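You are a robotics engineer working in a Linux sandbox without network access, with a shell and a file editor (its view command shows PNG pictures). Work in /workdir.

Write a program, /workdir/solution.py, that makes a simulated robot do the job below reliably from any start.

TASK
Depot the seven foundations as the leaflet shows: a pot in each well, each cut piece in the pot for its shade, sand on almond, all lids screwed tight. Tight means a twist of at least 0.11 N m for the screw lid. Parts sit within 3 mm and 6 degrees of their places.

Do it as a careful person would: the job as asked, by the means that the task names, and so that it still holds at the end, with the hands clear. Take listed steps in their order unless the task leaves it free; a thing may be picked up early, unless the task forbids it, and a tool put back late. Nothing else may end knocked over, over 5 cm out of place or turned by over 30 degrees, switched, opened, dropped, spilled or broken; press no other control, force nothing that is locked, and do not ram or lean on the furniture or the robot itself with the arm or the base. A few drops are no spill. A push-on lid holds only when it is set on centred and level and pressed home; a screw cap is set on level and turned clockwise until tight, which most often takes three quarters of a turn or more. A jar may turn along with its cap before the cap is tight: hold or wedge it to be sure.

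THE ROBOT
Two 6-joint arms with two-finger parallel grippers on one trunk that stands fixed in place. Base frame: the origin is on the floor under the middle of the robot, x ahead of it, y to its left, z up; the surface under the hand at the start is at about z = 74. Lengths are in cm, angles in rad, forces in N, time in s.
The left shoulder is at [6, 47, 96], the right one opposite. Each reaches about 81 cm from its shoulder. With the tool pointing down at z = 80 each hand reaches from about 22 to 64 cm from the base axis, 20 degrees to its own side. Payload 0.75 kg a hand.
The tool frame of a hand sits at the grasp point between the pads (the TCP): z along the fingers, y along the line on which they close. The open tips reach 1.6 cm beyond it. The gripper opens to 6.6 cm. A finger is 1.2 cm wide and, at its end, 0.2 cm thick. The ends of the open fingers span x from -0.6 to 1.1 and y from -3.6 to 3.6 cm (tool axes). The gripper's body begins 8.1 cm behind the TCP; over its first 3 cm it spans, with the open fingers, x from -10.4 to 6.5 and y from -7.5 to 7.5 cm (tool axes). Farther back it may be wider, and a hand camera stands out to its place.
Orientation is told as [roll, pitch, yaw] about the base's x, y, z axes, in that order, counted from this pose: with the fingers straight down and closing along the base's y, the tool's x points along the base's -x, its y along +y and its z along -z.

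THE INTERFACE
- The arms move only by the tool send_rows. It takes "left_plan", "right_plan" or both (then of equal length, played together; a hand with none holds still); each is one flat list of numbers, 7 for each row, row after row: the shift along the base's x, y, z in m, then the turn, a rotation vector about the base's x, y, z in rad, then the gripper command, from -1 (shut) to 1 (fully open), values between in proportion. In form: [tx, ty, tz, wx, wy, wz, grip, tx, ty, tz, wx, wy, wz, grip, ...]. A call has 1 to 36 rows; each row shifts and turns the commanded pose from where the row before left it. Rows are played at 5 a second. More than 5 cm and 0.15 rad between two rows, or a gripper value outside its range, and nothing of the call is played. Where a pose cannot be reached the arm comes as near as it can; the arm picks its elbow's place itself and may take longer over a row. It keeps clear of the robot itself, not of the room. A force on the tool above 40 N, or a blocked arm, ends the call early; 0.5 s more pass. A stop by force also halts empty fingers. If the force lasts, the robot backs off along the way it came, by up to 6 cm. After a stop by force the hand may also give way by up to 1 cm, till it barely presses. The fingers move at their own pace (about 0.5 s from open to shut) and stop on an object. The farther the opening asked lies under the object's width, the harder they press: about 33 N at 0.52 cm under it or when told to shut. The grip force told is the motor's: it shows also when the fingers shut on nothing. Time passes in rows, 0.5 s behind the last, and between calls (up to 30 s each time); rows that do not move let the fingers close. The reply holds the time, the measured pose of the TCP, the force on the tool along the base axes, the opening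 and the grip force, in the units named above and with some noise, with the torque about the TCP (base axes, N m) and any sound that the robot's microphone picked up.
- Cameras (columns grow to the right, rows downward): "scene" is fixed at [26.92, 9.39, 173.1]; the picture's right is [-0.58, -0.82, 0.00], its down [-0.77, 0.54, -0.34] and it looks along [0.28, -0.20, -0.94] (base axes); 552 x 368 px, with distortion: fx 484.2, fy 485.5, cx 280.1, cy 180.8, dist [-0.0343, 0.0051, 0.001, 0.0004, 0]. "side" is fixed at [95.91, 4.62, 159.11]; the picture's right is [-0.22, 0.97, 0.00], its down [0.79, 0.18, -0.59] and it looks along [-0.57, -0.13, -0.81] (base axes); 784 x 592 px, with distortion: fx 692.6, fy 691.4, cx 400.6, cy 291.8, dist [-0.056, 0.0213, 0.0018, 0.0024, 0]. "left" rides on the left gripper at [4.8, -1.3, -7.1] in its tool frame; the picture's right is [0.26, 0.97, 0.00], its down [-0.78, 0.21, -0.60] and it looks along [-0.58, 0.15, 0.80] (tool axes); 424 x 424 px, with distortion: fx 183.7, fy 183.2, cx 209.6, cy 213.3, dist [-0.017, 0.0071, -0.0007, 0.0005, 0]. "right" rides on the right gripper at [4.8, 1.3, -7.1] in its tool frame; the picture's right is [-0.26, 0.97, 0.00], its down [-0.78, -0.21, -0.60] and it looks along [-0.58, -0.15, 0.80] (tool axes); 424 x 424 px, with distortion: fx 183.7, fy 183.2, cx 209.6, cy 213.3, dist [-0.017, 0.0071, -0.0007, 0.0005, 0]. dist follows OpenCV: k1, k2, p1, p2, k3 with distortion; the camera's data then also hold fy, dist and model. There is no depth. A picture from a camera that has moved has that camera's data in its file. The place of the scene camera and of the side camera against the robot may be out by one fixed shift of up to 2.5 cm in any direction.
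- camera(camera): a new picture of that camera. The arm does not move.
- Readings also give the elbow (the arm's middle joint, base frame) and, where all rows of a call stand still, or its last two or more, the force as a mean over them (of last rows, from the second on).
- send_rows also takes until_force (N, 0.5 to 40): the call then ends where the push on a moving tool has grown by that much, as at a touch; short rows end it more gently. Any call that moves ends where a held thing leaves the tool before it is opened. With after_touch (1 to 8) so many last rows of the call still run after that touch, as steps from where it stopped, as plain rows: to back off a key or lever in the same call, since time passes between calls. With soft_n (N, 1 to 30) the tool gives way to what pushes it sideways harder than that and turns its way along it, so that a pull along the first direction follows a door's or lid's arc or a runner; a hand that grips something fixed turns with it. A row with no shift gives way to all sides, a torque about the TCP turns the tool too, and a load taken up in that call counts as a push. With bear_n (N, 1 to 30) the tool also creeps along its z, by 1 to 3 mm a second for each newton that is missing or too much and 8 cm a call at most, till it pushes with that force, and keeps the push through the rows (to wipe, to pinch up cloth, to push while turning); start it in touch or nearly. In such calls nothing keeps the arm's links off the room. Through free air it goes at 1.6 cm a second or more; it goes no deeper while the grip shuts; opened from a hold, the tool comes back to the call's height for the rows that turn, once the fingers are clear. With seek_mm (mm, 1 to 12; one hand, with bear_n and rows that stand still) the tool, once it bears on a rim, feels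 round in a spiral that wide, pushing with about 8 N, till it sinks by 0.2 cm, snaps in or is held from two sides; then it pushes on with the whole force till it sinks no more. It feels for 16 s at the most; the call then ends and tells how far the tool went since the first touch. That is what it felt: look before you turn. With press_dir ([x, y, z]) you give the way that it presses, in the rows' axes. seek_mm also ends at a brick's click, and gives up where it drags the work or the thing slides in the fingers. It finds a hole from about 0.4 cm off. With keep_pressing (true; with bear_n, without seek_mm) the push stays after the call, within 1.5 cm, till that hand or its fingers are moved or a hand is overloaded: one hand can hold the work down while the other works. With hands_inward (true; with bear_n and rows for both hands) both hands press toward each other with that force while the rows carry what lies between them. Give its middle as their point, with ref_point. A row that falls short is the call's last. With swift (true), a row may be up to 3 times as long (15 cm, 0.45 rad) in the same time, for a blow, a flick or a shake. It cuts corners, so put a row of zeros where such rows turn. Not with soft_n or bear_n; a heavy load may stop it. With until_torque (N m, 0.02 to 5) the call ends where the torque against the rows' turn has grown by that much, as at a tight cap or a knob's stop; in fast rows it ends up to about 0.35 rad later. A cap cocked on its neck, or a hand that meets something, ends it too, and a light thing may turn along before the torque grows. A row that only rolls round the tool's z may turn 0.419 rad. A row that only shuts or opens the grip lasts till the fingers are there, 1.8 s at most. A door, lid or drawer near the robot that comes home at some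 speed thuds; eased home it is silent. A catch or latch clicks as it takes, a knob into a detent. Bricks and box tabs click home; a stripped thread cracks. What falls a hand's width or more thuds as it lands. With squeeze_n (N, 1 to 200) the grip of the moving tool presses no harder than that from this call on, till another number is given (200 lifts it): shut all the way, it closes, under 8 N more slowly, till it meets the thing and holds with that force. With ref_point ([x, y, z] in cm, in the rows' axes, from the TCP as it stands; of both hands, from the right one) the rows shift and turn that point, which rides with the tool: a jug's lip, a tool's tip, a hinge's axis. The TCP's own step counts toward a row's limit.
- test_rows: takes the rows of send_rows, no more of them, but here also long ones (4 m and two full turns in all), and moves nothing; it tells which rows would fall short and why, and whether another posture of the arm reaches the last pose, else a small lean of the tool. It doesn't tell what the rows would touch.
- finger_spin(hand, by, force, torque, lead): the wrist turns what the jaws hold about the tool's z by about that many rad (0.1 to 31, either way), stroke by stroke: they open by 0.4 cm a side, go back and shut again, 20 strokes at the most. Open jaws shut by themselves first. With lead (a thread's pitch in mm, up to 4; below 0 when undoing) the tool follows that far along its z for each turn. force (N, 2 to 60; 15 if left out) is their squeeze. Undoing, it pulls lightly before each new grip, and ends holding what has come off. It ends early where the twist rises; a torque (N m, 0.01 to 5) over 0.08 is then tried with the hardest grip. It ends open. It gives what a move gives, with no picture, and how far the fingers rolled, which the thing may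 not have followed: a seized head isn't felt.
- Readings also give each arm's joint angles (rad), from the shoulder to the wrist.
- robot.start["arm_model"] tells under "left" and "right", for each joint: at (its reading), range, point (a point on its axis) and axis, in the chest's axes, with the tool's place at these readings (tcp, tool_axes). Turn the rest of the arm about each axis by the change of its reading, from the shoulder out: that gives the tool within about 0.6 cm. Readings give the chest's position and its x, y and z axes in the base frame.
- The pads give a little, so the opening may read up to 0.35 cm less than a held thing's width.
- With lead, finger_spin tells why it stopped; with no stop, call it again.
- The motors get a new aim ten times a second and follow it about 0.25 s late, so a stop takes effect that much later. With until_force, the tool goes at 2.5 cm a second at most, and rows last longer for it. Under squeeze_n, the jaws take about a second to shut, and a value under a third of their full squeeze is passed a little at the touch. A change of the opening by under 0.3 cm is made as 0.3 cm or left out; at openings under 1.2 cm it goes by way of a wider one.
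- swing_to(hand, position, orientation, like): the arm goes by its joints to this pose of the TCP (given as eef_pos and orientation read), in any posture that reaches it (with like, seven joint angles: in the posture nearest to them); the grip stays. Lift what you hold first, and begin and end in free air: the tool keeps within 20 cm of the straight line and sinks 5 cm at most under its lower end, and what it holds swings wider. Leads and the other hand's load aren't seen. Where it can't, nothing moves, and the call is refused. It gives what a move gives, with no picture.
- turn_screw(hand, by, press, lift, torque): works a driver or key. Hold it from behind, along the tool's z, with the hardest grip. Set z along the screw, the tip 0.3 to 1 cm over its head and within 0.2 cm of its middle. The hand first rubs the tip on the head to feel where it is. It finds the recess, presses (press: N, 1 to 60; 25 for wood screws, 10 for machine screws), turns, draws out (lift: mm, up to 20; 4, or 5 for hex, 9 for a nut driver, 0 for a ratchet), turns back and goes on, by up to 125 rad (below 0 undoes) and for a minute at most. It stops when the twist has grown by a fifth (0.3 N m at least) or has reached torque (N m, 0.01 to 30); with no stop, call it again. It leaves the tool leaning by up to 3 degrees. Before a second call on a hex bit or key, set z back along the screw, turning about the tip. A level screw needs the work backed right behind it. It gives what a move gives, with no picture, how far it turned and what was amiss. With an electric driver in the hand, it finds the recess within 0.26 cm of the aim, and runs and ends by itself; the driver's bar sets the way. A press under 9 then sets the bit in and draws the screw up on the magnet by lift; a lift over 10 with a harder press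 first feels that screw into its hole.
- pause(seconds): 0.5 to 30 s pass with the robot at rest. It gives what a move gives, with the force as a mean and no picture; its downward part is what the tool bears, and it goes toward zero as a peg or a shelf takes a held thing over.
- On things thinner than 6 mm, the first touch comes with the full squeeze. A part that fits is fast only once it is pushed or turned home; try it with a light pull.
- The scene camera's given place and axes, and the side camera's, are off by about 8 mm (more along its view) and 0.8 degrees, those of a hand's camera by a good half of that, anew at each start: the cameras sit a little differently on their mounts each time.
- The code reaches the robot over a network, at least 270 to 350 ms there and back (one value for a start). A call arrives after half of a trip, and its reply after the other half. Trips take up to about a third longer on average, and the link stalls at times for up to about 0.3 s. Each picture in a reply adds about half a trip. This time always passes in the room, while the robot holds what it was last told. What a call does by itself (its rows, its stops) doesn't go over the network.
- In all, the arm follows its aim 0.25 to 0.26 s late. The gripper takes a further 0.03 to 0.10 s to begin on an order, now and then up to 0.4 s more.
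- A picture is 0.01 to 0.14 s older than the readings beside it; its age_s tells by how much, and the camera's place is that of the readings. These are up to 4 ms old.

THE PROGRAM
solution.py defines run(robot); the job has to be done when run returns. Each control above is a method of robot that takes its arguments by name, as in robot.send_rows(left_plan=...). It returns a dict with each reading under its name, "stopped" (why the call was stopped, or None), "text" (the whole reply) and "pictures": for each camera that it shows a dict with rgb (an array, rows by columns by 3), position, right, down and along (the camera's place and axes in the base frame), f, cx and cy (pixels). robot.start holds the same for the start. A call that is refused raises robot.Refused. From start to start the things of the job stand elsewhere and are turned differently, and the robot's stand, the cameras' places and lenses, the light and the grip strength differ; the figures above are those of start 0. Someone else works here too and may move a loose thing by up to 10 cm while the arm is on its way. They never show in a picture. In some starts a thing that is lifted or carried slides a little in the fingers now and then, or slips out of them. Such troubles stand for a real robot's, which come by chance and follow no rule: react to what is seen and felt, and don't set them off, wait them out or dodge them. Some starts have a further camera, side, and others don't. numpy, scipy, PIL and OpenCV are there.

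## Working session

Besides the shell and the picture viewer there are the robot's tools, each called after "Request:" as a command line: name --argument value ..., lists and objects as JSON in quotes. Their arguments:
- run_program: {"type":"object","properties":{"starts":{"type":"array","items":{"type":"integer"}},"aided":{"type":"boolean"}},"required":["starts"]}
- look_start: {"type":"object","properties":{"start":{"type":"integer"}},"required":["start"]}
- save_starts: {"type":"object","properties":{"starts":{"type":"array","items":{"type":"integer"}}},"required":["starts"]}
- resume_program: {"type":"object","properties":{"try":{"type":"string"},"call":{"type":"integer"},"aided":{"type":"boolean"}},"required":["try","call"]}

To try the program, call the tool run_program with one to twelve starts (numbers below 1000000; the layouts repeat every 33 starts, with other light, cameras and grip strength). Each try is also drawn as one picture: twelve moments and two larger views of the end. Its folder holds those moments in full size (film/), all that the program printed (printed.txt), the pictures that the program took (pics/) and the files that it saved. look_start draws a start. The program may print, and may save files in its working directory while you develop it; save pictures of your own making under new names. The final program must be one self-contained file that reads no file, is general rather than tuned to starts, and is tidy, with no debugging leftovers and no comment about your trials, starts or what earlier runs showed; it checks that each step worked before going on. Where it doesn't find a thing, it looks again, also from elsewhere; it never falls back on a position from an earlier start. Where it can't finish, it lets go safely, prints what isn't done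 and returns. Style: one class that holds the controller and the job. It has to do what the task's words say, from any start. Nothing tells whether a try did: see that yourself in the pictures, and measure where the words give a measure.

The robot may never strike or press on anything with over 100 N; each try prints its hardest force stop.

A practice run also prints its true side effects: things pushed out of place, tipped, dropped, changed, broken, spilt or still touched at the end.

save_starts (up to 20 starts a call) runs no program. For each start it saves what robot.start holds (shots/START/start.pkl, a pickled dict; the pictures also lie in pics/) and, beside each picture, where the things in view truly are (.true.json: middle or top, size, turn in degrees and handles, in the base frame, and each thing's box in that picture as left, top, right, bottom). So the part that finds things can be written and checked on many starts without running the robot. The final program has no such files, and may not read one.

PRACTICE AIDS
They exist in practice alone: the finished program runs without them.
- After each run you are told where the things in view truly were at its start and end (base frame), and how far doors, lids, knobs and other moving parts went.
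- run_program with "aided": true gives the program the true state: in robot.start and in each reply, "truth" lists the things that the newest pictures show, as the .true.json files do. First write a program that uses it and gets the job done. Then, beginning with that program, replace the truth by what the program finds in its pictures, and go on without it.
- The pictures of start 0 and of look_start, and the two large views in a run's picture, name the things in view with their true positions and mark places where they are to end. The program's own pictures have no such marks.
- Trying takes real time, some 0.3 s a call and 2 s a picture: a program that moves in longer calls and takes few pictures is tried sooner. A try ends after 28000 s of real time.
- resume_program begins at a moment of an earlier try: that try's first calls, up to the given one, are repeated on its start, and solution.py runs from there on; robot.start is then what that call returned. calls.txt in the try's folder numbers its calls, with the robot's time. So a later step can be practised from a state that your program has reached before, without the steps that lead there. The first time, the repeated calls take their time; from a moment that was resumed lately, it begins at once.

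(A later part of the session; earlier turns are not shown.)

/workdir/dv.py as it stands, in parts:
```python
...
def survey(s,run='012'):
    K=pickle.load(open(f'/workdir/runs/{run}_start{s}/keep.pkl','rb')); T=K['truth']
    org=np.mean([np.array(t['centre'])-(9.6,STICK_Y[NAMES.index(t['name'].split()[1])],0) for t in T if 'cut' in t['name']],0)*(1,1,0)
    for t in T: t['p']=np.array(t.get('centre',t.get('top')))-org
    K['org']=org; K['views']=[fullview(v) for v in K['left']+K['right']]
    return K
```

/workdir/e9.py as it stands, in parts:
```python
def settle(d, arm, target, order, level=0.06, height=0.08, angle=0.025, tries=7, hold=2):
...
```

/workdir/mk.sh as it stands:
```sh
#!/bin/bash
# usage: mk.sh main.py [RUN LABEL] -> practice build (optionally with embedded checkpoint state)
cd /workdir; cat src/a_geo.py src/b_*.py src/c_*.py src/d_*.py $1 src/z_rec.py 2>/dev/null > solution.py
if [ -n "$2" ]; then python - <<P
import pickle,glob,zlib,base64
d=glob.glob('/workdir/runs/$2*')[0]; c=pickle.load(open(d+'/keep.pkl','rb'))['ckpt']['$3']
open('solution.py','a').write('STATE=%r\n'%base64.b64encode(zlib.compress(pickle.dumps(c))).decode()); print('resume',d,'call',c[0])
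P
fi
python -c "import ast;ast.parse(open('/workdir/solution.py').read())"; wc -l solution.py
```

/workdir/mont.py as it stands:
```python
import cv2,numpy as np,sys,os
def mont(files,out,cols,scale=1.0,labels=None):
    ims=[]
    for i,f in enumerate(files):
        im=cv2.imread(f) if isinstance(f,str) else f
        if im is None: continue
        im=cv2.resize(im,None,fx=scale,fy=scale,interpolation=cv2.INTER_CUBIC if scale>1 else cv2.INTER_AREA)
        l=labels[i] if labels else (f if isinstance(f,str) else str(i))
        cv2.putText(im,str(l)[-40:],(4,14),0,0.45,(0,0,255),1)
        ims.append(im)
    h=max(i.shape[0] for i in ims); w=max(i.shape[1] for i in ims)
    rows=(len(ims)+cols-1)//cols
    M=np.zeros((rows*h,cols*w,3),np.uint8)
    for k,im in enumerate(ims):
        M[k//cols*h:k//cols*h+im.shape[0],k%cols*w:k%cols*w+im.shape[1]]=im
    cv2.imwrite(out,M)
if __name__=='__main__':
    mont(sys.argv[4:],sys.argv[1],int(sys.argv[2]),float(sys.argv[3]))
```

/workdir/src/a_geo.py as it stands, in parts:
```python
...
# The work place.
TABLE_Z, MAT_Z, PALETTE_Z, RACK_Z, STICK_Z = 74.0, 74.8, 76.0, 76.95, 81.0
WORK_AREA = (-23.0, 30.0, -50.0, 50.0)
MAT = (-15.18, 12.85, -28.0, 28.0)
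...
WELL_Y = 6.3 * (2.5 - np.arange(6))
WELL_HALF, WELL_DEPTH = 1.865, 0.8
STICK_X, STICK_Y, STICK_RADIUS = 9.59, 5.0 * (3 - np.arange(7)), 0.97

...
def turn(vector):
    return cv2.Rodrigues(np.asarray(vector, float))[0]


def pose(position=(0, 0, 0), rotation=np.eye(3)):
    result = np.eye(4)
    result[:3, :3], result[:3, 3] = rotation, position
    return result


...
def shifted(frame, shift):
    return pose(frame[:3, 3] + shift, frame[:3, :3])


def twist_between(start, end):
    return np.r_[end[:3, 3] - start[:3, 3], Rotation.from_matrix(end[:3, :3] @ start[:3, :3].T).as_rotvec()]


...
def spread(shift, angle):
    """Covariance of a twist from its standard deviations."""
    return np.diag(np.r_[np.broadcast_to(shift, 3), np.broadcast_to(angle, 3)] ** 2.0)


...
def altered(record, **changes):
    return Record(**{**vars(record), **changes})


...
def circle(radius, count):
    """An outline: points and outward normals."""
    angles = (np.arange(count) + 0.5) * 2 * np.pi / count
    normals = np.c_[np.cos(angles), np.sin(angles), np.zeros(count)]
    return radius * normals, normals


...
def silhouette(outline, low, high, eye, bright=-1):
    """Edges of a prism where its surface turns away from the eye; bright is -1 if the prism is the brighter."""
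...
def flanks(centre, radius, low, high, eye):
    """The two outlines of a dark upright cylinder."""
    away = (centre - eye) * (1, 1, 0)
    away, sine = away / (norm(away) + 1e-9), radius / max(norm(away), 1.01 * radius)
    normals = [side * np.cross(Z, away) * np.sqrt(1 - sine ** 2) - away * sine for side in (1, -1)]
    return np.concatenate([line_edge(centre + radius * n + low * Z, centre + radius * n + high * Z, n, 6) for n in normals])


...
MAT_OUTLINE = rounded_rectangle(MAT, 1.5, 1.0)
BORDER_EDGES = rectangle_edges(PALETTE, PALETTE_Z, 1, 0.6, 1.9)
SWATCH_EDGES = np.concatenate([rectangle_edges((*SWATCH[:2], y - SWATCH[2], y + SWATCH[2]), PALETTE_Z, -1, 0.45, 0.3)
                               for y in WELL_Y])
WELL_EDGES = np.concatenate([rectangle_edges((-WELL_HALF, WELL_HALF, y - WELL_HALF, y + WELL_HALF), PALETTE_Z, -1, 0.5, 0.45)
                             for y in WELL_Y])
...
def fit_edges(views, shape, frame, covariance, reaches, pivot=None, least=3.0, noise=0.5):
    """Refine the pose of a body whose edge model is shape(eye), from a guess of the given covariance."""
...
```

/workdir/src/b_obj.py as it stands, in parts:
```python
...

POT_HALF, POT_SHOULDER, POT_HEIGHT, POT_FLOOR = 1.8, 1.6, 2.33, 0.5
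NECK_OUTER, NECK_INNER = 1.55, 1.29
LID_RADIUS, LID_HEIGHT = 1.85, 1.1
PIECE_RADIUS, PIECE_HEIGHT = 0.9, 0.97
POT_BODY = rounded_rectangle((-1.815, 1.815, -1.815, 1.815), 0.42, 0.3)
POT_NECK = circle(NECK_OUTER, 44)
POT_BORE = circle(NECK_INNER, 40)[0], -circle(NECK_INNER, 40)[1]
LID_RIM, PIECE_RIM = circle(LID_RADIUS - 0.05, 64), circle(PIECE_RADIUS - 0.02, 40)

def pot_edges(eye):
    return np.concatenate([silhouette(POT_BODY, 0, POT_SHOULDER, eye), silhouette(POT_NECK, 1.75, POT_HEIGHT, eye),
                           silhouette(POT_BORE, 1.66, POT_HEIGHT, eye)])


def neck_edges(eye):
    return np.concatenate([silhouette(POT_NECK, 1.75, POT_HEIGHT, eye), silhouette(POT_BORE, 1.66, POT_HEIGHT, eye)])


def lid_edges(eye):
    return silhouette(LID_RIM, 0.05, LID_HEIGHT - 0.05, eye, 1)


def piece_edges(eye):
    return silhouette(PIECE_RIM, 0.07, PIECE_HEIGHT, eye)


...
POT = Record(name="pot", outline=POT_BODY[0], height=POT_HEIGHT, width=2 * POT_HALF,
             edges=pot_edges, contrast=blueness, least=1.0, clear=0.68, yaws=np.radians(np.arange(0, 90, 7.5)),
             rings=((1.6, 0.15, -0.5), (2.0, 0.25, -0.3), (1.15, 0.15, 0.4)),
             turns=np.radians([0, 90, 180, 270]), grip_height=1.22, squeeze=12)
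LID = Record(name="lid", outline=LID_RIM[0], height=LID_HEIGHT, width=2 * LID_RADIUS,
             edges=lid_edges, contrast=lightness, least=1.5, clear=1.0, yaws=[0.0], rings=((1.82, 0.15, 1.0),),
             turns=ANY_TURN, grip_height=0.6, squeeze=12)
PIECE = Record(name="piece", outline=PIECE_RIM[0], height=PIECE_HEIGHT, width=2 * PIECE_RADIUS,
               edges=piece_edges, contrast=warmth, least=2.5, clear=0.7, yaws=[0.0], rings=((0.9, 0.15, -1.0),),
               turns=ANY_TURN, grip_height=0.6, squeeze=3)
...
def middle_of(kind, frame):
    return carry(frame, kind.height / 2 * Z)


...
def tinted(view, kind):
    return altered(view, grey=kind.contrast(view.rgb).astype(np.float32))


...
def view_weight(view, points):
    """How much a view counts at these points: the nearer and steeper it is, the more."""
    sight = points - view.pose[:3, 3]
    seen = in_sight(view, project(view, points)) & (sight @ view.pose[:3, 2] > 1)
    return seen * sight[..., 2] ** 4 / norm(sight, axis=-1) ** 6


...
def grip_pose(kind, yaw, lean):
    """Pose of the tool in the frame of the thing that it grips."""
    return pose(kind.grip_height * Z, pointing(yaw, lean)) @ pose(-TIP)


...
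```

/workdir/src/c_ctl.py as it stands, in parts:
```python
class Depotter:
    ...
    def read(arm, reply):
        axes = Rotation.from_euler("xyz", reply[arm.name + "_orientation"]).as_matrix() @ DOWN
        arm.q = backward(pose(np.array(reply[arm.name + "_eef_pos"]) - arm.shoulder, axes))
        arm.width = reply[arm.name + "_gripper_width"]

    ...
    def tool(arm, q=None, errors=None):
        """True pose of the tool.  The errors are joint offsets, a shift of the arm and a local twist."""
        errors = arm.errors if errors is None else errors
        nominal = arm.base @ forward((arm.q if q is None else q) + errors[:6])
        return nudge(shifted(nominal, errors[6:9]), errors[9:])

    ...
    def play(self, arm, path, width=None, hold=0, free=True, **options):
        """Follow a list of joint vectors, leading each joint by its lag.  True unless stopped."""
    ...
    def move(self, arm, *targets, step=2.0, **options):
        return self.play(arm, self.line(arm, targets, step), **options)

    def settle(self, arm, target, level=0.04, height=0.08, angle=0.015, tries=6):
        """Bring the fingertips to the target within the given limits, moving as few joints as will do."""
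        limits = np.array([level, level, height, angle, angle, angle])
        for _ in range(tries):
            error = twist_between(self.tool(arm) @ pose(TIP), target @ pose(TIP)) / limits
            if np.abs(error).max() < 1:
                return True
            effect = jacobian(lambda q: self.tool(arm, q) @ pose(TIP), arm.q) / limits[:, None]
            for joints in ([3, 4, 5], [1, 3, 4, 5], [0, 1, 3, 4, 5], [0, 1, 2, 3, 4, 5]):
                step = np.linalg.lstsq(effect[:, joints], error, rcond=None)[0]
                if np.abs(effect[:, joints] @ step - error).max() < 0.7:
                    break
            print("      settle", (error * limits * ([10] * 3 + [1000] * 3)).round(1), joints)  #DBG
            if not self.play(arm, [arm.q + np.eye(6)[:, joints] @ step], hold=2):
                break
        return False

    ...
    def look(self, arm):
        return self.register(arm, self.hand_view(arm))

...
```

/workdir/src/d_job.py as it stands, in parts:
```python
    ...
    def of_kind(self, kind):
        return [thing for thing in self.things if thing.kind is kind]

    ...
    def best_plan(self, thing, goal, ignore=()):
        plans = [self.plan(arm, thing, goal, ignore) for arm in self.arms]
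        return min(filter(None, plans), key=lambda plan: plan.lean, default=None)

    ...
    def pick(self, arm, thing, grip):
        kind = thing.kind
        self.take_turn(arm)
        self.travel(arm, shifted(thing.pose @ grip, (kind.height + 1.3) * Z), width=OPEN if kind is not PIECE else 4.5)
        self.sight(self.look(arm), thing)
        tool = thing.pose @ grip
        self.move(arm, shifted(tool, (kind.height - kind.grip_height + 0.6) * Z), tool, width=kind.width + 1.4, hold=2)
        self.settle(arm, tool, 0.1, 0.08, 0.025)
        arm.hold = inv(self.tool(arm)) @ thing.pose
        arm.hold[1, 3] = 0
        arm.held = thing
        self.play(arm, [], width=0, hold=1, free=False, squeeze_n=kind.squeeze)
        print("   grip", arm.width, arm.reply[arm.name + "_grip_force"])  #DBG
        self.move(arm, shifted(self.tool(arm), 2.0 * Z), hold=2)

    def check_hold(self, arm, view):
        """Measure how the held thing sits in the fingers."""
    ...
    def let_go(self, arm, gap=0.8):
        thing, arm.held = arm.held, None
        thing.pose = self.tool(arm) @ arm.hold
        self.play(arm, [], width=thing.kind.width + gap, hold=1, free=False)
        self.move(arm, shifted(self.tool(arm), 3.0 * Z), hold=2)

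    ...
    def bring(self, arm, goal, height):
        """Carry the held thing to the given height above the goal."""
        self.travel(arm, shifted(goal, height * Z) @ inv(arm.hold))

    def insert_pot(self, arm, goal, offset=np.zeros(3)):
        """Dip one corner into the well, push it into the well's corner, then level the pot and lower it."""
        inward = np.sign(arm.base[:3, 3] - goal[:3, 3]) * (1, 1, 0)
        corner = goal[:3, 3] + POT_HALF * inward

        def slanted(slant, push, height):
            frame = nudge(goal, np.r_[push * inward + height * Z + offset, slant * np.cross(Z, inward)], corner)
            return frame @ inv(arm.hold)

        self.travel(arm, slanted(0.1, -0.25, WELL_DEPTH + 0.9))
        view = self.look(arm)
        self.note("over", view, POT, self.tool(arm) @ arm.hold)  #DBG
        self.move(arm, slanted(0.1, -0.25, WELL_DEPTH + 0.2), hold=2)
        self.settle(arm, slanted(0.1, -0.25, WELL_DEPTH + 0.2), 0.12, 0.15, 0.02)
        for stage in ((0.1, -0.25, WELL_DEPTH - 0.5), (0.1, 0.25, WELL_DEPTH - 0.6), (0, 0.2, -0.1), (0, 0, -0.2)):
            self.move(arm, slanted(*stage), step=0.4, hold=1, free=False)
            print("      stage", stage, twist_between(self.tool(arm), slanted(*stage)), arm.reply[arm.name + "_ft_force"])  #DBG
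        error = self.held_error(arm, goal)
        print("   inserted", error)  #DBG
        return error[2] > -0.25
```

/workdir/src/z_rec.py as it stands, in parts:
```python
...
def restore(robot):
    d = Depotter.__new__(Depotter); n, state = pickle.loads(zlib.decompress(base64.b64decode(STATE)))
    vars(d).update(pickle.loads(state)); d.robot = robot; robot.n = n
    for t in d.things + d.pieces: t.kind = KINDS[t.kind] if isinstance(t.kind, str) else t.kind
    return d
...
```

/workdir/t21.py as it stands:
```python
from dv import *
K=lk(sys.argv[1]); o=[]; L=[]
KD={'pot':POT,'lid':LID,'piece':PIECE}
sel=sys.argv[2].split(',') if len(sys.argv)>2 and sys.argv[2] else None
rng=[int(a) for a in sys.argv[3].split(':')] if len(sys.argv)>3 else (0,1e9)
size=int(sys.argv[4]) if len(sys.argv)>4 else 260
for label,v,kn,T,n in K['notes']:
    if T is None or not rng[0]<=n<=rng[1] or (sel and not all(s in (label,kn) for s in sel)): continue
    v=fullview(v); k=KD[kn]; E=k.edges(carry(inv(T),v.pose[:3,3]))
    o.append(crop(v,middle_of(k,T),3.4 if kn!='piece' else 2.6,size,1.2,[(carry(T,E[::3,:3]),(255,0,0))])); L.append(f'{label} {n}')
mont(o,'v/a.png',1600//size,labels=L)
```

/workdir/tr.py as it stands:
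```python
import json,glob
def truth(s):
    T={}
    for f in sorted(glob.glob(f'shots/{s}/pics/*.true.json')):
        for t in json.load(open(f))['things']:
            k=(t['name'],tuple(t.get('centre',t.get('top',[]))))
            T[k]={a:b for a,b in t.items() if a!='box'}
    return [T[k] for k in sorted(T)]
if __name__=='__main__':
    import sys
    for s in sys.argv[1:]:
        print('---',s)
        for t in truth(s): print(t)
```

View /workdir/v/a.png

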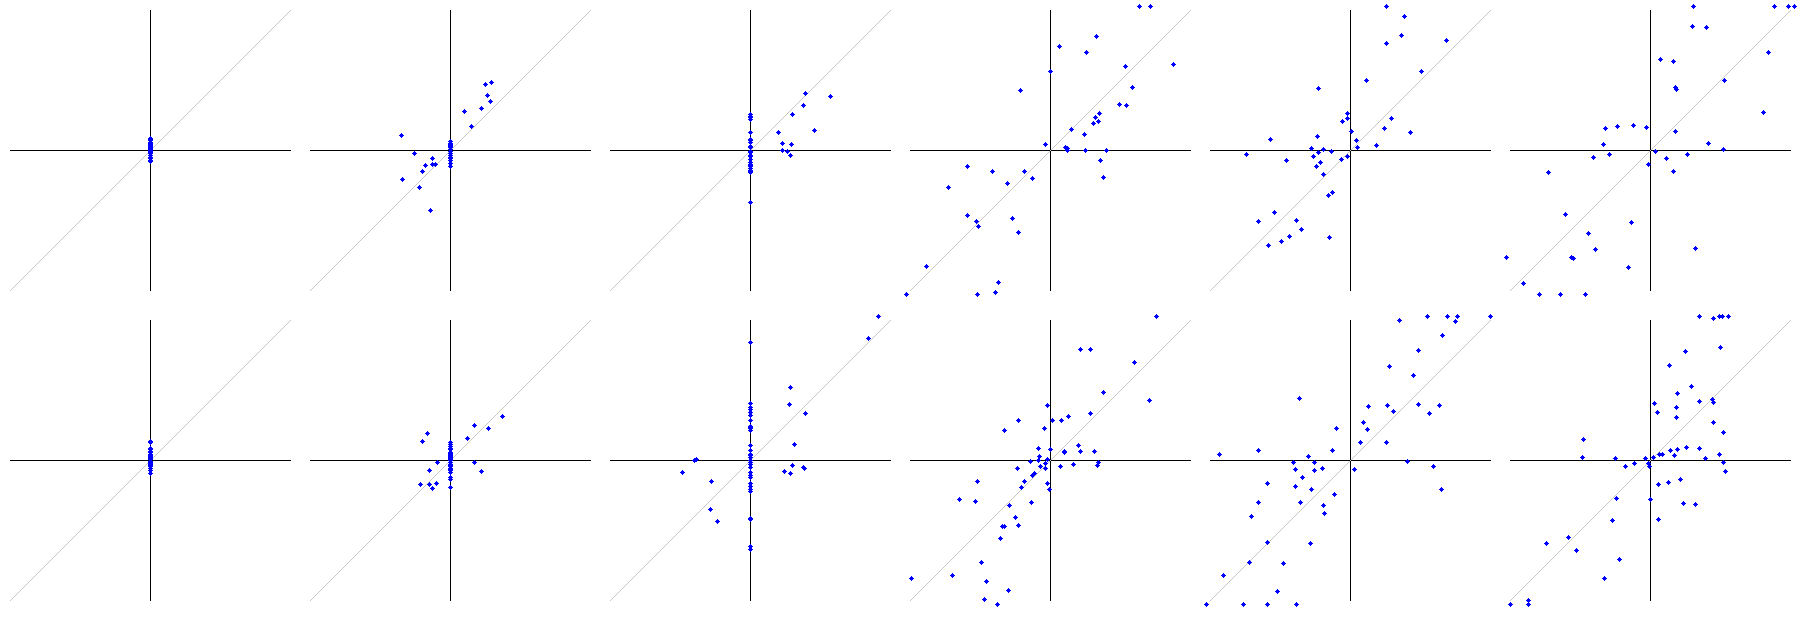

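```bash
cd /workdir && sed -i 's/for joints in (\[3, 4, 5\], \[1, 3, 4, 5\], \[0, 1, 3, 4, 5\], \[0, 1, 2, 3, 4, 5\]):/for joints in ([3, 4, 5], [2, 3, 4, 5], [0, 2, 3, 4, 5], [0, 1, 2, 3, 4, 5]):/' src/c_ctl.py && cat > t32.py <<'E'
from dv import *
np.set_printoptions(precision=3)
R={}
def add(k,v): R.setdefault(k,[]).append(v)
for s in (34,40,51,55,62,76,87,94):
    K=survey(s); V=K['views']
    for t in K['truth']:
        if t['tilt']: continue
        p=t['p']; vs=sorted(V,key=lambda v:-view_weight(v,p[None])[0])[:6]
        if 'pot' in t['name'] and p[2]>75.9:
            T=pose((p[0],p[1],MAT_Z),turn(np.radians(t['yaw'])*Z)); tv=[tinted(v,POT) for v in vs]
            for nm,E in (('neck',neck_edges),('body',lambda eye:silhouette(POT_BODY,0,POT_SHOULDER,eye)),('pot',pot_edges)):
                f=fit_edges(tv,E,T,spread(.3,(.001,.001,.02)),(3,2,1.5,1.5),middle_of(POT,T),1.0); add(nm,np.r_[f.twist[:3],f.share])
        if 'lid' in t['name']:
            T=pose((p[0],p[1],MAT_Z if p[2]>75 else TABLE_Z)); f=fit_edges([tinted(v,LID) for v in vs],lid_edges,T,spread(.3,.001),(3,2,1.5,1.5),middle_of(LID,T),1.5); add('lid%d'%(p[2]>75),np.r_[f.twist[:3],f.share])
        if 'cut' in t['name']:
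            T=pose((9.6,round(p[1]/5)*5,81.0)); h=0.95
            def top(eye):
                P,n=circle(0.9,40); return np.c_[P+h*Z,np.cross(Z,n),-n][((eye-P)*n).sum(1)<0]
            f=fit_edges([altered(v,grey=v.rgb) for v in vs],top,T,spread(.3,.001),(2,1.5,1.5),middle_of(PIECE,T),3); add(t['name'],np.r_[f.twist[:3],f.share])
    for nm,E,piv in (('mat',lambda eye:silhouette(MAT_OUTLINE,TABLE_Z+0.25,MAT_Z,eye,1),74.8),('well',lambda eye:WELL_EDGES,76),('sw',lambda eye:SWATCH_EDGES,76),('border',lambda eye:BORDER_EDGES,76),
        ('sticks',lambda eye:np.concatenate([flanks(np.array([STICK_X,y,0]),STICK_RADIUS,RACK_Z+1,STICK_Z-.5,eye) for y in STICK_Y]),80)):
        f=fit_edges(V,E,np.eye(4),spread(.3,.00001),(2,1.5,1.5),piv*Z); add(nm,np.r_[f.twist[:3],f.share])
for k,v in R.items(): print(k,len(v),np.median(v,0),np.std(v,0))
print([ (t['name'],t['centre'][2],t['size'][2],t['foot_top_z']) for t in K['truth'] if 'cut' in t['name']])
E
python t32.py
```

```text
neck 19 [0.014 0.008 0.138 0.742] [0.043 0.028 0.064 0.063]
body 19 [ 0.038 -0.006  0.103  0.749] [0.024 0.023 0.035 0.069]
pot 19 [0.022 0.004 0.125 0.722] [0.035 0.022 0.05  0.066]
cut cocoa piece 8 [ 0.07  -0.019  0.104  0.79 ] [0.072 0.031 0.058 0.081]
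cut chestnut piece 8 [0.018 0.003 0.089 0.812] [0.026 0.038 0.03  0.071]
cut amber piece 8 [-0.019  0.009  0.094  0.847] [0.031 0.034 0.034 0.088]
cut toffee piece 8 [-0.02  -0.018  0.076  0.774] [0.026 0.04  0.044 0.08 ]
cut honey piece 8 [-0.016 -0.007  0.084  0.747] [0.044 0.058 0.025 0.103]
cut almond piece 8 [0.003 0.012 0.05  0.69 ] [0.037 0.053 0.043 0.124]
cut sand piece 8 [-0.027  0.025  0.02   0.719] [0.043 0.061 0.032 0.102]
lid1 18 [-0.002  0.043  0.072  0.719] [0.031 0.055 0.055 0.106]
mat 8 [-0.009 -0.002 -0.01   0.587] [0.017 0.022 0.032 0.037]
well 8 [ 0.016  0.016 -0.024  0.846] [0.021 0.02  0.018 0.048]
sw 8 [ 0.007  0.004 -0.006  0.862] [0.019 0.019 0.038 0.052]
border 8 [ 0.003  0.022 -0.034  0.83 ] [0.013 0.013 0.034 0.046]
sticks 8 [ 0.031 -0.003  0.     0.819] [0.021 0.014 0.    0.067]
lid0 4 [-0.001  0.106  0.084  0.905] [0.058 0.059 0.07  0.048]
[('cut cocoa piece', 81.6, 1.0, [81.0, 82.1]), ('cut chestnut piece', 81.5, 1.0, [81.0, 82.1]), ('cut amber piece', 81.5, 1.0, [81.0, 82.0]), ('cut toffee piece', 81.5, 1.0, [81.0, 82.0]), ('cut honey piece', 81.5, 0.9, [81.0, 82.0]), ('cut almond piece', 81.5, 0.9, [81.0, 82.0]), ('cut sand piece', 81.5, 0.9, [81.0, 81.9])]
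```

```bash
cd /workdir && python - <<'E'
p='src/a_geo.py'; s=open(p).read()
s=s.replace("76.95, 81.0\n","76.95, 81.03\n").replace("STICK_RADIUS = 9.59,","STICK_RADIUS = 9.61,")
open(p,'w').write(s)
p='src/b_obj.py'; s=open(p).read()
s=s.replace("= 1.8, 1.6, 2.33, 0.5","= 1.8, 1.7, 2.44, 0.52")
a=s.index('def pot_edges'); b=s.index('def lid_edges')
s=s[:a]+'''def neck_edges(eye):
    return np.concatenate([silhouette(POT_NECK, 1.87, POT_HEIGHT, eye), silhouette(POT_BORE, 1.78, POT_HEIGHT, eye)])


def pot_edges(eye):
    return np.concatenate([silhouette(POT_BODY, 0.09, POT_SHOULDER, eye), neck_edges(eye)])


'''+s[b:]
s=s.replace("silhouette(LID_RIM, 0.05, LID_HEIGHT - 0.05, eye, 1)","silhouette(LID_RIM, 0.09, LID_HEIGHT, eye, 1)")
s=s.replace("silhouette(PIECE_RIM, 0.07, PIECE_HEIGHT, eye)","silhouette(PIECE_RIM, 0.02, PIECE_HEIGHT - 0.02, eye)")
s=s.replace("grip_height=1.22","grip_height=1.27")
open(p,'w').write(s)
p='src/d_job.py'; s=open(p).read()
s=s.replace('''        arm.hold = inv(self.tool(arm)) @ thing.pose
        arm.hold[1, 3] = 0
        arm.held = thing
        self.play(arm, [], width=0, hold=1, free=False, squeeze_n=kind.squeeze)
''','''        arm.held = thing
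        self.play(arm, [arm.q], width=0, hold=1, free=False, squeeze_n=kind.squeeze)
        arm.hold = inv(self.tool(arm)) @ thing.pose
        arm.hold[1, 3] = 0
''')
open(p,'w').write(s)
E
cat > e10.py <<'E'


def show(d, arm, label, ref):
    r = arm.reply
    print('     ', label, twist_between(ref, d.tool(arm) @ arm.hold), 'F', r[arm.name + '_ft_force'], 'M', r[arm.name + '_moment'], arm.width, r[arm.name + '_grip_force'], r['text'][r['text'].find('ound'):][:80] if 'ound' in r['text'] else '')

def main(robot, keep):
    d = restore(robot)
    lids = sorted(d.of_kind(LID), key=lambda t: t.pose[1, 3])
    thing, well = lids[2], 5
    top = pose((0, WELL_Y[well], PALETTE_Z - WELL_DEPTH + POT_HEIGHT))
    pot = min(d.of_kind(POT), key=lambda t: norm(t.pose[:3, 3] - top[:3, 3]))
    pcs = [t for t in d.pieces if t.pose[0, 3] < 3]
    plan = d.best_plan(thing, shifted(top, -0.5 * Z), [pot] + pcs); arm = plan.arm
    print('plan', arm.name, np.degrees(plan.lean), thing.pose[:3, 3])
    d.pick(arm, thing, plan.grip); d.check_hold(arm, d.look(arm))
    top = shifted(plan.goal, 0.5 * Z)
    d.bring(arm, top, 1.5); d.check_hold(arm, d.look(arm))
    d.move(arm, shifted(top, 0.25 * Z) @ inv(arm.hold), step=0.7, hold=2); d.check_hold(arm, d.look(arm))
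    d.settle(arm, shifted(top, 0.25 * Z) @ inv(arm.hold), 0.05, 0.12, 0.015); show(d, arm, 'hover', top)
    d.checkpoint('hover')
    for h in (-0.2, -0.5, -0.8, -1.2):
        d.move(arm, shifted(top, h * Z) @ inv(arm.hold), step=0.5, hold=2, free=False); show(d, arm, h, top)
    d.note('pressed', d.look(arm), LID, d.tool(arm) @ arm.hold)
    hold = arm.hold; grip = d.tool(arm); d.let_go(arm)
    v = d.look(arm)
    f = fit_edges([tinted(v, LID)], lid_edges, thing.pose, spread((.1, .1, .3), .03), (4, 3, 2, 1.5), middle_of(LID, thing.pose), 1.5)
    print('resting', f.share, twist_between(top, f.pose)); d.note('rest', v, LID, f.pose)
    d.checkpoint('rest')
    seat = pose((0, WELL_Y[well], f.pose[2, 3]))
    az = np.arctan2(*(seat[:3, 3] - arm.base[:3, 3])[1::-1])
    for stroke in range(4):
        at = lambda a, dz=0: shifted(seat, dz * Z) @ grip_pose(LID, az + a, 0)
        d.move(arm, shifted(d.tool(arm), 0.0 * Z), at(1.0, 1.5), at(1.0), width=4.9, hold=2); d.settle(arm, at(1.0), 0.1, 0.1, 0.03)
        d.play(arm, [arm.q], width=0, hold=1, free=False, squeeze_n=12)
        arm.hold = inv(at(1.0)) @ seat; show(d, arm, 'grip', seat)
        for a in np.arange(0.6, -1.01, -0.4):
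            d.move(arm, at(a, -0.3), hold=2, free=False); show(d, arm, round(a - 1, 1), seat)
        d.play(arm, [arm.q], width=4.9, hold=1, free=False); show(d, arm, 'open', seat)
        d.move(arm, shifted(d.tool(arm), 2.5 * Z), hold=2); v = d.look(arm)
        f = fit_edges([tinted(v, LID)], lid_edges, seat, spread((.05, .05, .3), .02), (4, 3, 2, 1.5), middle_of(LID, seat), 1.5)
        print('resting', f.share, twist_between(top, f.pose)); d.note('rest', v, LID, f.pose); seat[2, 3] = f.pose[2, 3]
        d.checkpoint(f'stroke{stroke}')
    print(arm.reply['text'])
E
./mk.sh e10.py 013 pieces
```

```text
resume /workdir/runs/013_start34 call 141
1094 solution.py
```

Request:
resume_program --try "013_start34" --call 141 --aided true

```text
start 34: the program ran to its end; ended at 428 s after 67 calls; force stops 0; side effects: none; picture: runs/015_start34/film.png
truly, at the start (base frame, cm): square pot middle [38.2, 28.5, 75.2], turned 169.0 degrees; square pot middle [55.5, 17.5, 76.0], turned -122.0 degrees; square pot middle [64.1, 27.9, 75.2], turned -36.0 degrees; square pot middle [36.1, -6.5, 76.0], turned -145.0 degrees; square pot middle [33.3, 6.4, 76.0], turned 92.0 degrees; square pot middle [31.2, -26.2, 75.6], turned 103.0 degrees; cut cocoa piece middle [57.6, 9.5, 81.6], turned -90.0 degrees; cut chestnut piece middle [57.6, 4.5, 81.5], turned -90.0 degrees; cut amber piece middle [57.6, -0.5, 81.5], turned -90.0 degrees; cut toffee piece middle [57.6, -5.5, 81.5], turned -90.0 degrees; cut honey piece middle [57.6, -10.5, 81.5], turned -90.0 degrees; cut almond piece middle [57.6, -15.5, 81.5], turned -90.0 degrees; cut sand piece middle [57.6, -20.5, 81.5], turned -90.0 degrees; screw lid middle [60.1, -33.1, 75.1], turned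 7.0 degrees; screw lid middle [49.1, -28.1, 75.3], turned 61.0 degrees; screw lid middle [43.2, -29.8, 75.3], turned -90.0 degrees
truly, at the end (base frame, cm): square pot middle [38.2, 28.5, 75.2], turned 169.0 degrees; square pot middle [55.5, 17.5, 76.0], turned -122.0 degrees; square pot middle [64.1, 27.9, 75.2], turned -36.0 degrees; square pot middle [48.0, -2.3, 76.4], turned -90.0 degrees; square pot middle [48.0, 10.2, 76.4], turned -180.0 degrees; square pot middle [48.0, -21.2, 76.4], turned -2.0 degrees; cut cocoa piece middle [57.6, 9.5, 81.6], turned -90.0 degrees; cut chestnut piece middle [57.6, 4.5, 81.5], turned -90.0 degrees; cut amber piece middle [47.9, -2.2, 76.2], turned -95.0 degrees; cut toffee piece middle [57.6, -5.5, 81.5], turned -90.0 degrees; cut honey piece middle [57.6, -10.5, 81.5], turned -90.0 degrees; cut almond piece middle [47.8, -21.2, 76.2], turned -98.0 degrees; cut sand piece middle [48.3, -21.0, 77.1], turned -28.0 degrees; screw lid middle [60.1, -33.1, 75.1], turned 7.0 degrees; screw lid middle [49.1, -28.1, 75.3], turned 61.0 degrees; screw lid middle [48.0, -21.2, 77.5], turned -91.0 degrees

      -0.8 [ 0.131 -0.011 -0.013  0.005 -0.008 -0.8  ] F [-5.6, -3.0, 4.5] M [0.17, -0.09, 0.01] 3.62 10.4 
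      -1.2 [ 0.119 -0.03  -0.03   0.004 -0.003 -1.202] F [-5.7, -2.5, 5.8] M [0.04, -0.02, 0.01] 3.62 10.5 
      -1.6 [ 0.125 -0.002 -0.062  0.005 -0.004 -1.601] F [1.2, 0.9, 7.7] M [-0.1, 0.2, 0.01] 3.62 10.9 
      -2.0 [ 0.136  0.027 -0.084  0.004 -0.007 -1.996] F [1.6, 1.2, 9.0] M [-0.07, 0.24, 0.04] 3.62 10.6 
      open [ 0.126 -0.047 -0.195  0.002 -0.01  -2.004] F [4.6, 3.4, -2.2] M [0.02, 0.06, -0.02] 4.92 0.0 
resting 0.8571428571428571 [ 0.015  0.003 -0.645 -0.008  0.002  0.001]
== checkpoint stroke2 195
      settle [-2.1 -0.7 -1.2  0.3 -0.8  7.1] [2, 3, 4, 5]
      settle [  1.5   0.4   1.3   1.6 -10.5 -11.6] [2, 3, 4, 5]
      settle [ 0.6  1.1  0.9  5.8 -8.  -3.7] [2, 3, 4, 5]
      grip [-0.009 -0.07  -0.016 -0.004  0.006 -0.   ] F [-0.7, -1.3, 1.1] M [0.11, -0.07, 0.0] 3.64 10.7 
      -0.4 [ 0.131  0.069 -0.099  0.005 -0.004 -0.376] F [-3.0, -2.2, 5.3] M [-0.13, 0.01, 0.2] 3.62 10.4 
      -0.8 [ 0.129  0.053 -0.156  0.     0.001 -0.769] F [-3.5, -2.3, 4.5] M [-0.12, 0.09, 0.27] 3.62 10.2 
      -1.2 [ 0.129  0.012 -0.151  0.003 -0.006 -1.172] F [3.9, 3.2, -3.3] M [0.04, -0.09, 0.31] 3.62 10.6 
      -1.6 [ 0.126 -0.006 -0.238  0.005 -0.002 -1.584] F [-0.9, 0.0, 3.5] M [0.04, -0.04, 0.15] 3.64 11.2 
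      -2.0 [-0.147  0.083 -0.257 -0.001 -0.001 -1.968] F [4.2, 2.2, -5.4] M [0.03, -0.18, 0.27] 3.64 10.2 
      open [-0.156  0.142 -0.235  0.001  0.002 -1.97 ] F [-0.3, -0.3, -1.7] M [0.04, -0.18, 0.0] 4.94 0.0 
resting 0.8285714285714286 [-0.025 -0.013 -0.669 -0.003 -0.001 -0.   ]
== checkpoint stroke3 208
time_s: 427.3
left_eef_pos: [34.9, 47.38, 98.77]
left_orientation: [0.042, -0.054, -0.056]
left_ft_force: [0.2, -0.4, -1.2]
left_mean force: [0.12, 0.23, 0.05]
left_moment: [0.0, -0.02, -0.04]
left_gripper_width: 2.48
left_grip_force: 0.0
left_joint angles: [0.014, -0.234, 0.0, 2.07, -0.042, 1.251, -0.03]
left_elbow: [4.81, 47.01, 126.6]
right_eef_pos: [48.08, -21.15, 81.23]
right_orientation: [-0.012, -0.02, -0.442]
right_ft_force: [0.6, -0.1, -3.7]
right_mean force: [-0.15, 0.51, -4.3]
right_moment: [0.03, -0.19, 0.02]
right_gripper_width: 4.94
right_grip_force: 0.0
right_joint angles: [0.56, 0.667, 0.0, 1.417, -0.024, 1.058, 1.014]
right_elbow: [25.69, -34.7, 115.9]
right joints allow a turn about the tool's z of: [1.92, -4.014]
chest position: [-0.02, 0.02, 96.01]
chest axes: [[1.0, 0.0, 0.0], [0.0, 1.0, 0.0], [0.0, 0.0, 1.0]]
```

```bash
cd /workdir && head -48 runs/015_start34/printed.txt | cut -c1-200; python t21.py 015 '' 142:999 320
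```

```text
plan right 0.0 [ -4.784 -24.265  74.949]
   sight lid 1.34 [ 0.014  0.022 -0.151] 51
      settle [ 0.9  0.9  1.9 -0.4  2.9  0.5] [2, 3, 4, 5]
      settle [ 1.2  0.5  0.5  3.3 -6.5  2.1] [3, 4, 5]
   grip 3.64 10.6
   hold 1.14 [ 0.033  0.01  -0.018 -0.    -0.019  0.   ] [0.013 0.009 0.034 0.013 0.028 0.02 ] 32 [-0.005 -0.028  0.033 -0.001  0.001  0.   ]
   hold 1.64 [ 0.024 -0.008 -0.038 -0.002 -0.002  0.   ] [0.011 0.008 0.027 0.012 0.022 0.02 ] 108 [-0.043  0.04  -0.034 -0.003 -0.001 -0.002]
   hold 1.66 [-0.016 -0.002  0.008 -0.004  0.009  0.   ] [0.011 0.008 0.03  0.012 0.021 0.02 ] 99 [ 0.023 -0.011 -0.022 -0.003 -0.     0.001]
      settle [-0.8 -1.2 -1.3 -3.4 -4.6  2.6] [2, 3, 4, 5]
      settle [-0.4 -0.8 -0.9 -2.5 -6.3 -3.4] [2, 3, 4, 5]
      hover [ 0.041  0.046  0.29   0.001  0.005 -0.001] F [0.1, 0.0, 0.6] M [0.1, 0.02, -0.05] 3.62 10.9 
== checkpoint hover 155
      -0.2 [ 0.001 -0.001 -0.332 -0.     0.002 -0.   ] F [-2.7, -2.7, 4.2] M [0.12, -0.14, -0.02] 3.64 10.7 
      -0.5 [ 0.015 -0.    -0.353  0.001 -0.    -0.   ] F [-1.2, -1.8, 6.6] M [-0.03, 0.21, 0.0] 3.62 10.1 
      -0.8 [ 0.098  0.063 -0.406  0.003 -0.006 -0.   ] F [-0.1, -0.3, 11.1] M [-0.12, 0.22, 0.04] 3.62 10.2 
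      -1.2 [ 0.116  0.063 -0.637  0.005 -0.008 -0.001] F [-2.5, -2.8, 10.4] M [-0.05, 0.03, -0.01] 3.64 11.0 
resting 0.8428571428571429 [ 0.039  0.032 -0.334  0.016 -0.018 -0.002]
== checkpoint rest 163
      settle [ 0.3 -1.9 -0.5 -3.5  3.4 -4. ] [3, 4, 5]
      grip [ 0.004 -0.056  0.029 -0.007 -0.007 -0.002] F [2.6, 1.7, 0.8] M [0.09, -0.12, 0.0] 3.64 11.3 
      -0.4 [-0.004 -0.074 -0.021  0.002 -0.001 -0.398] F [-5.4, -1.8, 7.6] M [-0.1, 0.07, 0.08] 3.64 11.2 
      -0.8 [ 0.005 -0.045 -0.037 -0.001 -0.007 -0.799] F [-3.9, -1.8, 6.0] M [0.01, 0.18, -0.01] 3.64 10.9 
      -1.2 [ 0.016 -0.009 -0.066  0.002 -0.002 -1.195] F [-2.5, -0.4, 7.2] M [-0.12, 0.22, 0.02] 3.64 11.0 
      -1.6 [ 0.038  0.044 -0.098 -0.    -0.005 -1.598] F [-1.9, -0.4, 8.5] M [-0.1, 0.14, 0.02] 3.64 11.0 
      -2.0 [ 0.014  0.015 -0.099 -0.002 -0.005 -2.005] F [-2.1, -1.0, 2.0] M [0.09, -0.08, -0.02] 3.64 10.3 
      open [-0.046 -0.042 -0.019 -0.008 -0.006 -2.004] F [-5.5, -3.1, -0.7] M [0.14, -0.11, 0.01] 4.94 0.1 
resting 0.7714285714285715 [ 0.    -0.024 -0.435 -0.01   0.004 -0.   ]
== checkpoint stroke0 174
      grip [ 0.099 -0.013 -0.037 -0.002 -0.001  0.005] F [1.4, 1.4, -0.4] M [-0.06, 0.0, 0.06] 3.64 10.8 
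      -0.4 [ 0.139  0.045 -0.13   0.005 -0.006 -0.395] F [-0.8, 1.4, 8.0] M [-0.06, 0.17, 0.04] 3.62 10.8 
      -0.8 [ 0.163  0.039 -0.131  0.007 -0.007 -0.8  ] F [-1.7, 0.7, 5.7] M [-0.09, 0.25, -0.03] 3.62 10.8 
      -1.2 [ 0.166  0.009 -0.141  0.006 -0.005 -1.194] F [-6.2, -3.0, 3.6] M [0.09, -0.17, 0.03] 3.62 10.8 
      -1.6 [ 0.158  0.031 -0.161  0.007 -0.005 -1.6  ] F [-0.4, 0.4, 6.0] M [-0.05, 0.05, 0.0] 3.62 10.5 
      -2.0 [ 0.081 -0.048 -0.158  0.004 -0.001 -1.997] F [0.4, 0.0, -0.6] M [0.19, -0.18, 0.02] 3.62 10.9 
      open [ 0.145 -0.117 -0.172  0.004 -0.007 -2.003] F [-3.0, -2.0, -1.2] M [0.13, -0.12, -0.05] 4.92 0.2 
resting 0.7857142857142857 [-0.    -0.022 -0.533 -0.006  0.003  0.001]
== checkpoint stroke1 184
      settle [-1.8 -0.2 -0.7 -6.6  1.7 -1.5] [2, 3, 4, 5]
      grip [ 0.09  -0.004  0.063  0.007  0.002 -0.003] F [0.0, 0.3, 0.3] M [-0.05, -0.03, 0.03] 3.62 10.3 
      -0.4 [ 0.172  0.041  0.008  0.005 -0.009 -0.399] F [-1.7, -1.7, 7.5] M [-0.17, 0.25, 0.04] 3.62 10.6 
      -0.8 [ 0.131 -0.011 -0.013  0.005 -0.008 -0.8  ] F [-5.6, -3.0, 4.5] M [0.17, -0.09, 0.01] 3.62 10.4 
      -1.2 [ 0.119 -0.03  -0.03   0.004 -0.003 -1.202] F [-5.7, -2.5, 5.8] M [0.04, -0.02, 0.01] 3.62 10.5 
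      -1.6 [ 0.125 -0.002 -0.062  0.005 -0.004 -1.601] F [1.2, 0.9, 7.7] M [-0.1, 0.2, 0.01] 3.62 10.9 
      -2.0 [ 0.136  0.027 -0.084  0.004 -0.007 -1.996] F [1.6, 1.2, 9.0] M [-0.07, 0.24, 0.04] 3.62 10.6 
      open [ 0.126 -0.047 -0.195  0.002 -0.01  -2.004] F [4.6, 3.4, -2.2] M [0.02, 0.06, -0.02] 4.92 0.0 
resting 0.8571428571428571 [ 0.015  0.003 -0.645 -0.008  0.002  0.001]
== checkpoint stroke2 195
      settle [-2.1 -0.7 -1.2  0.3 -0.8  7.1] [2, 3, 4, 5]
```

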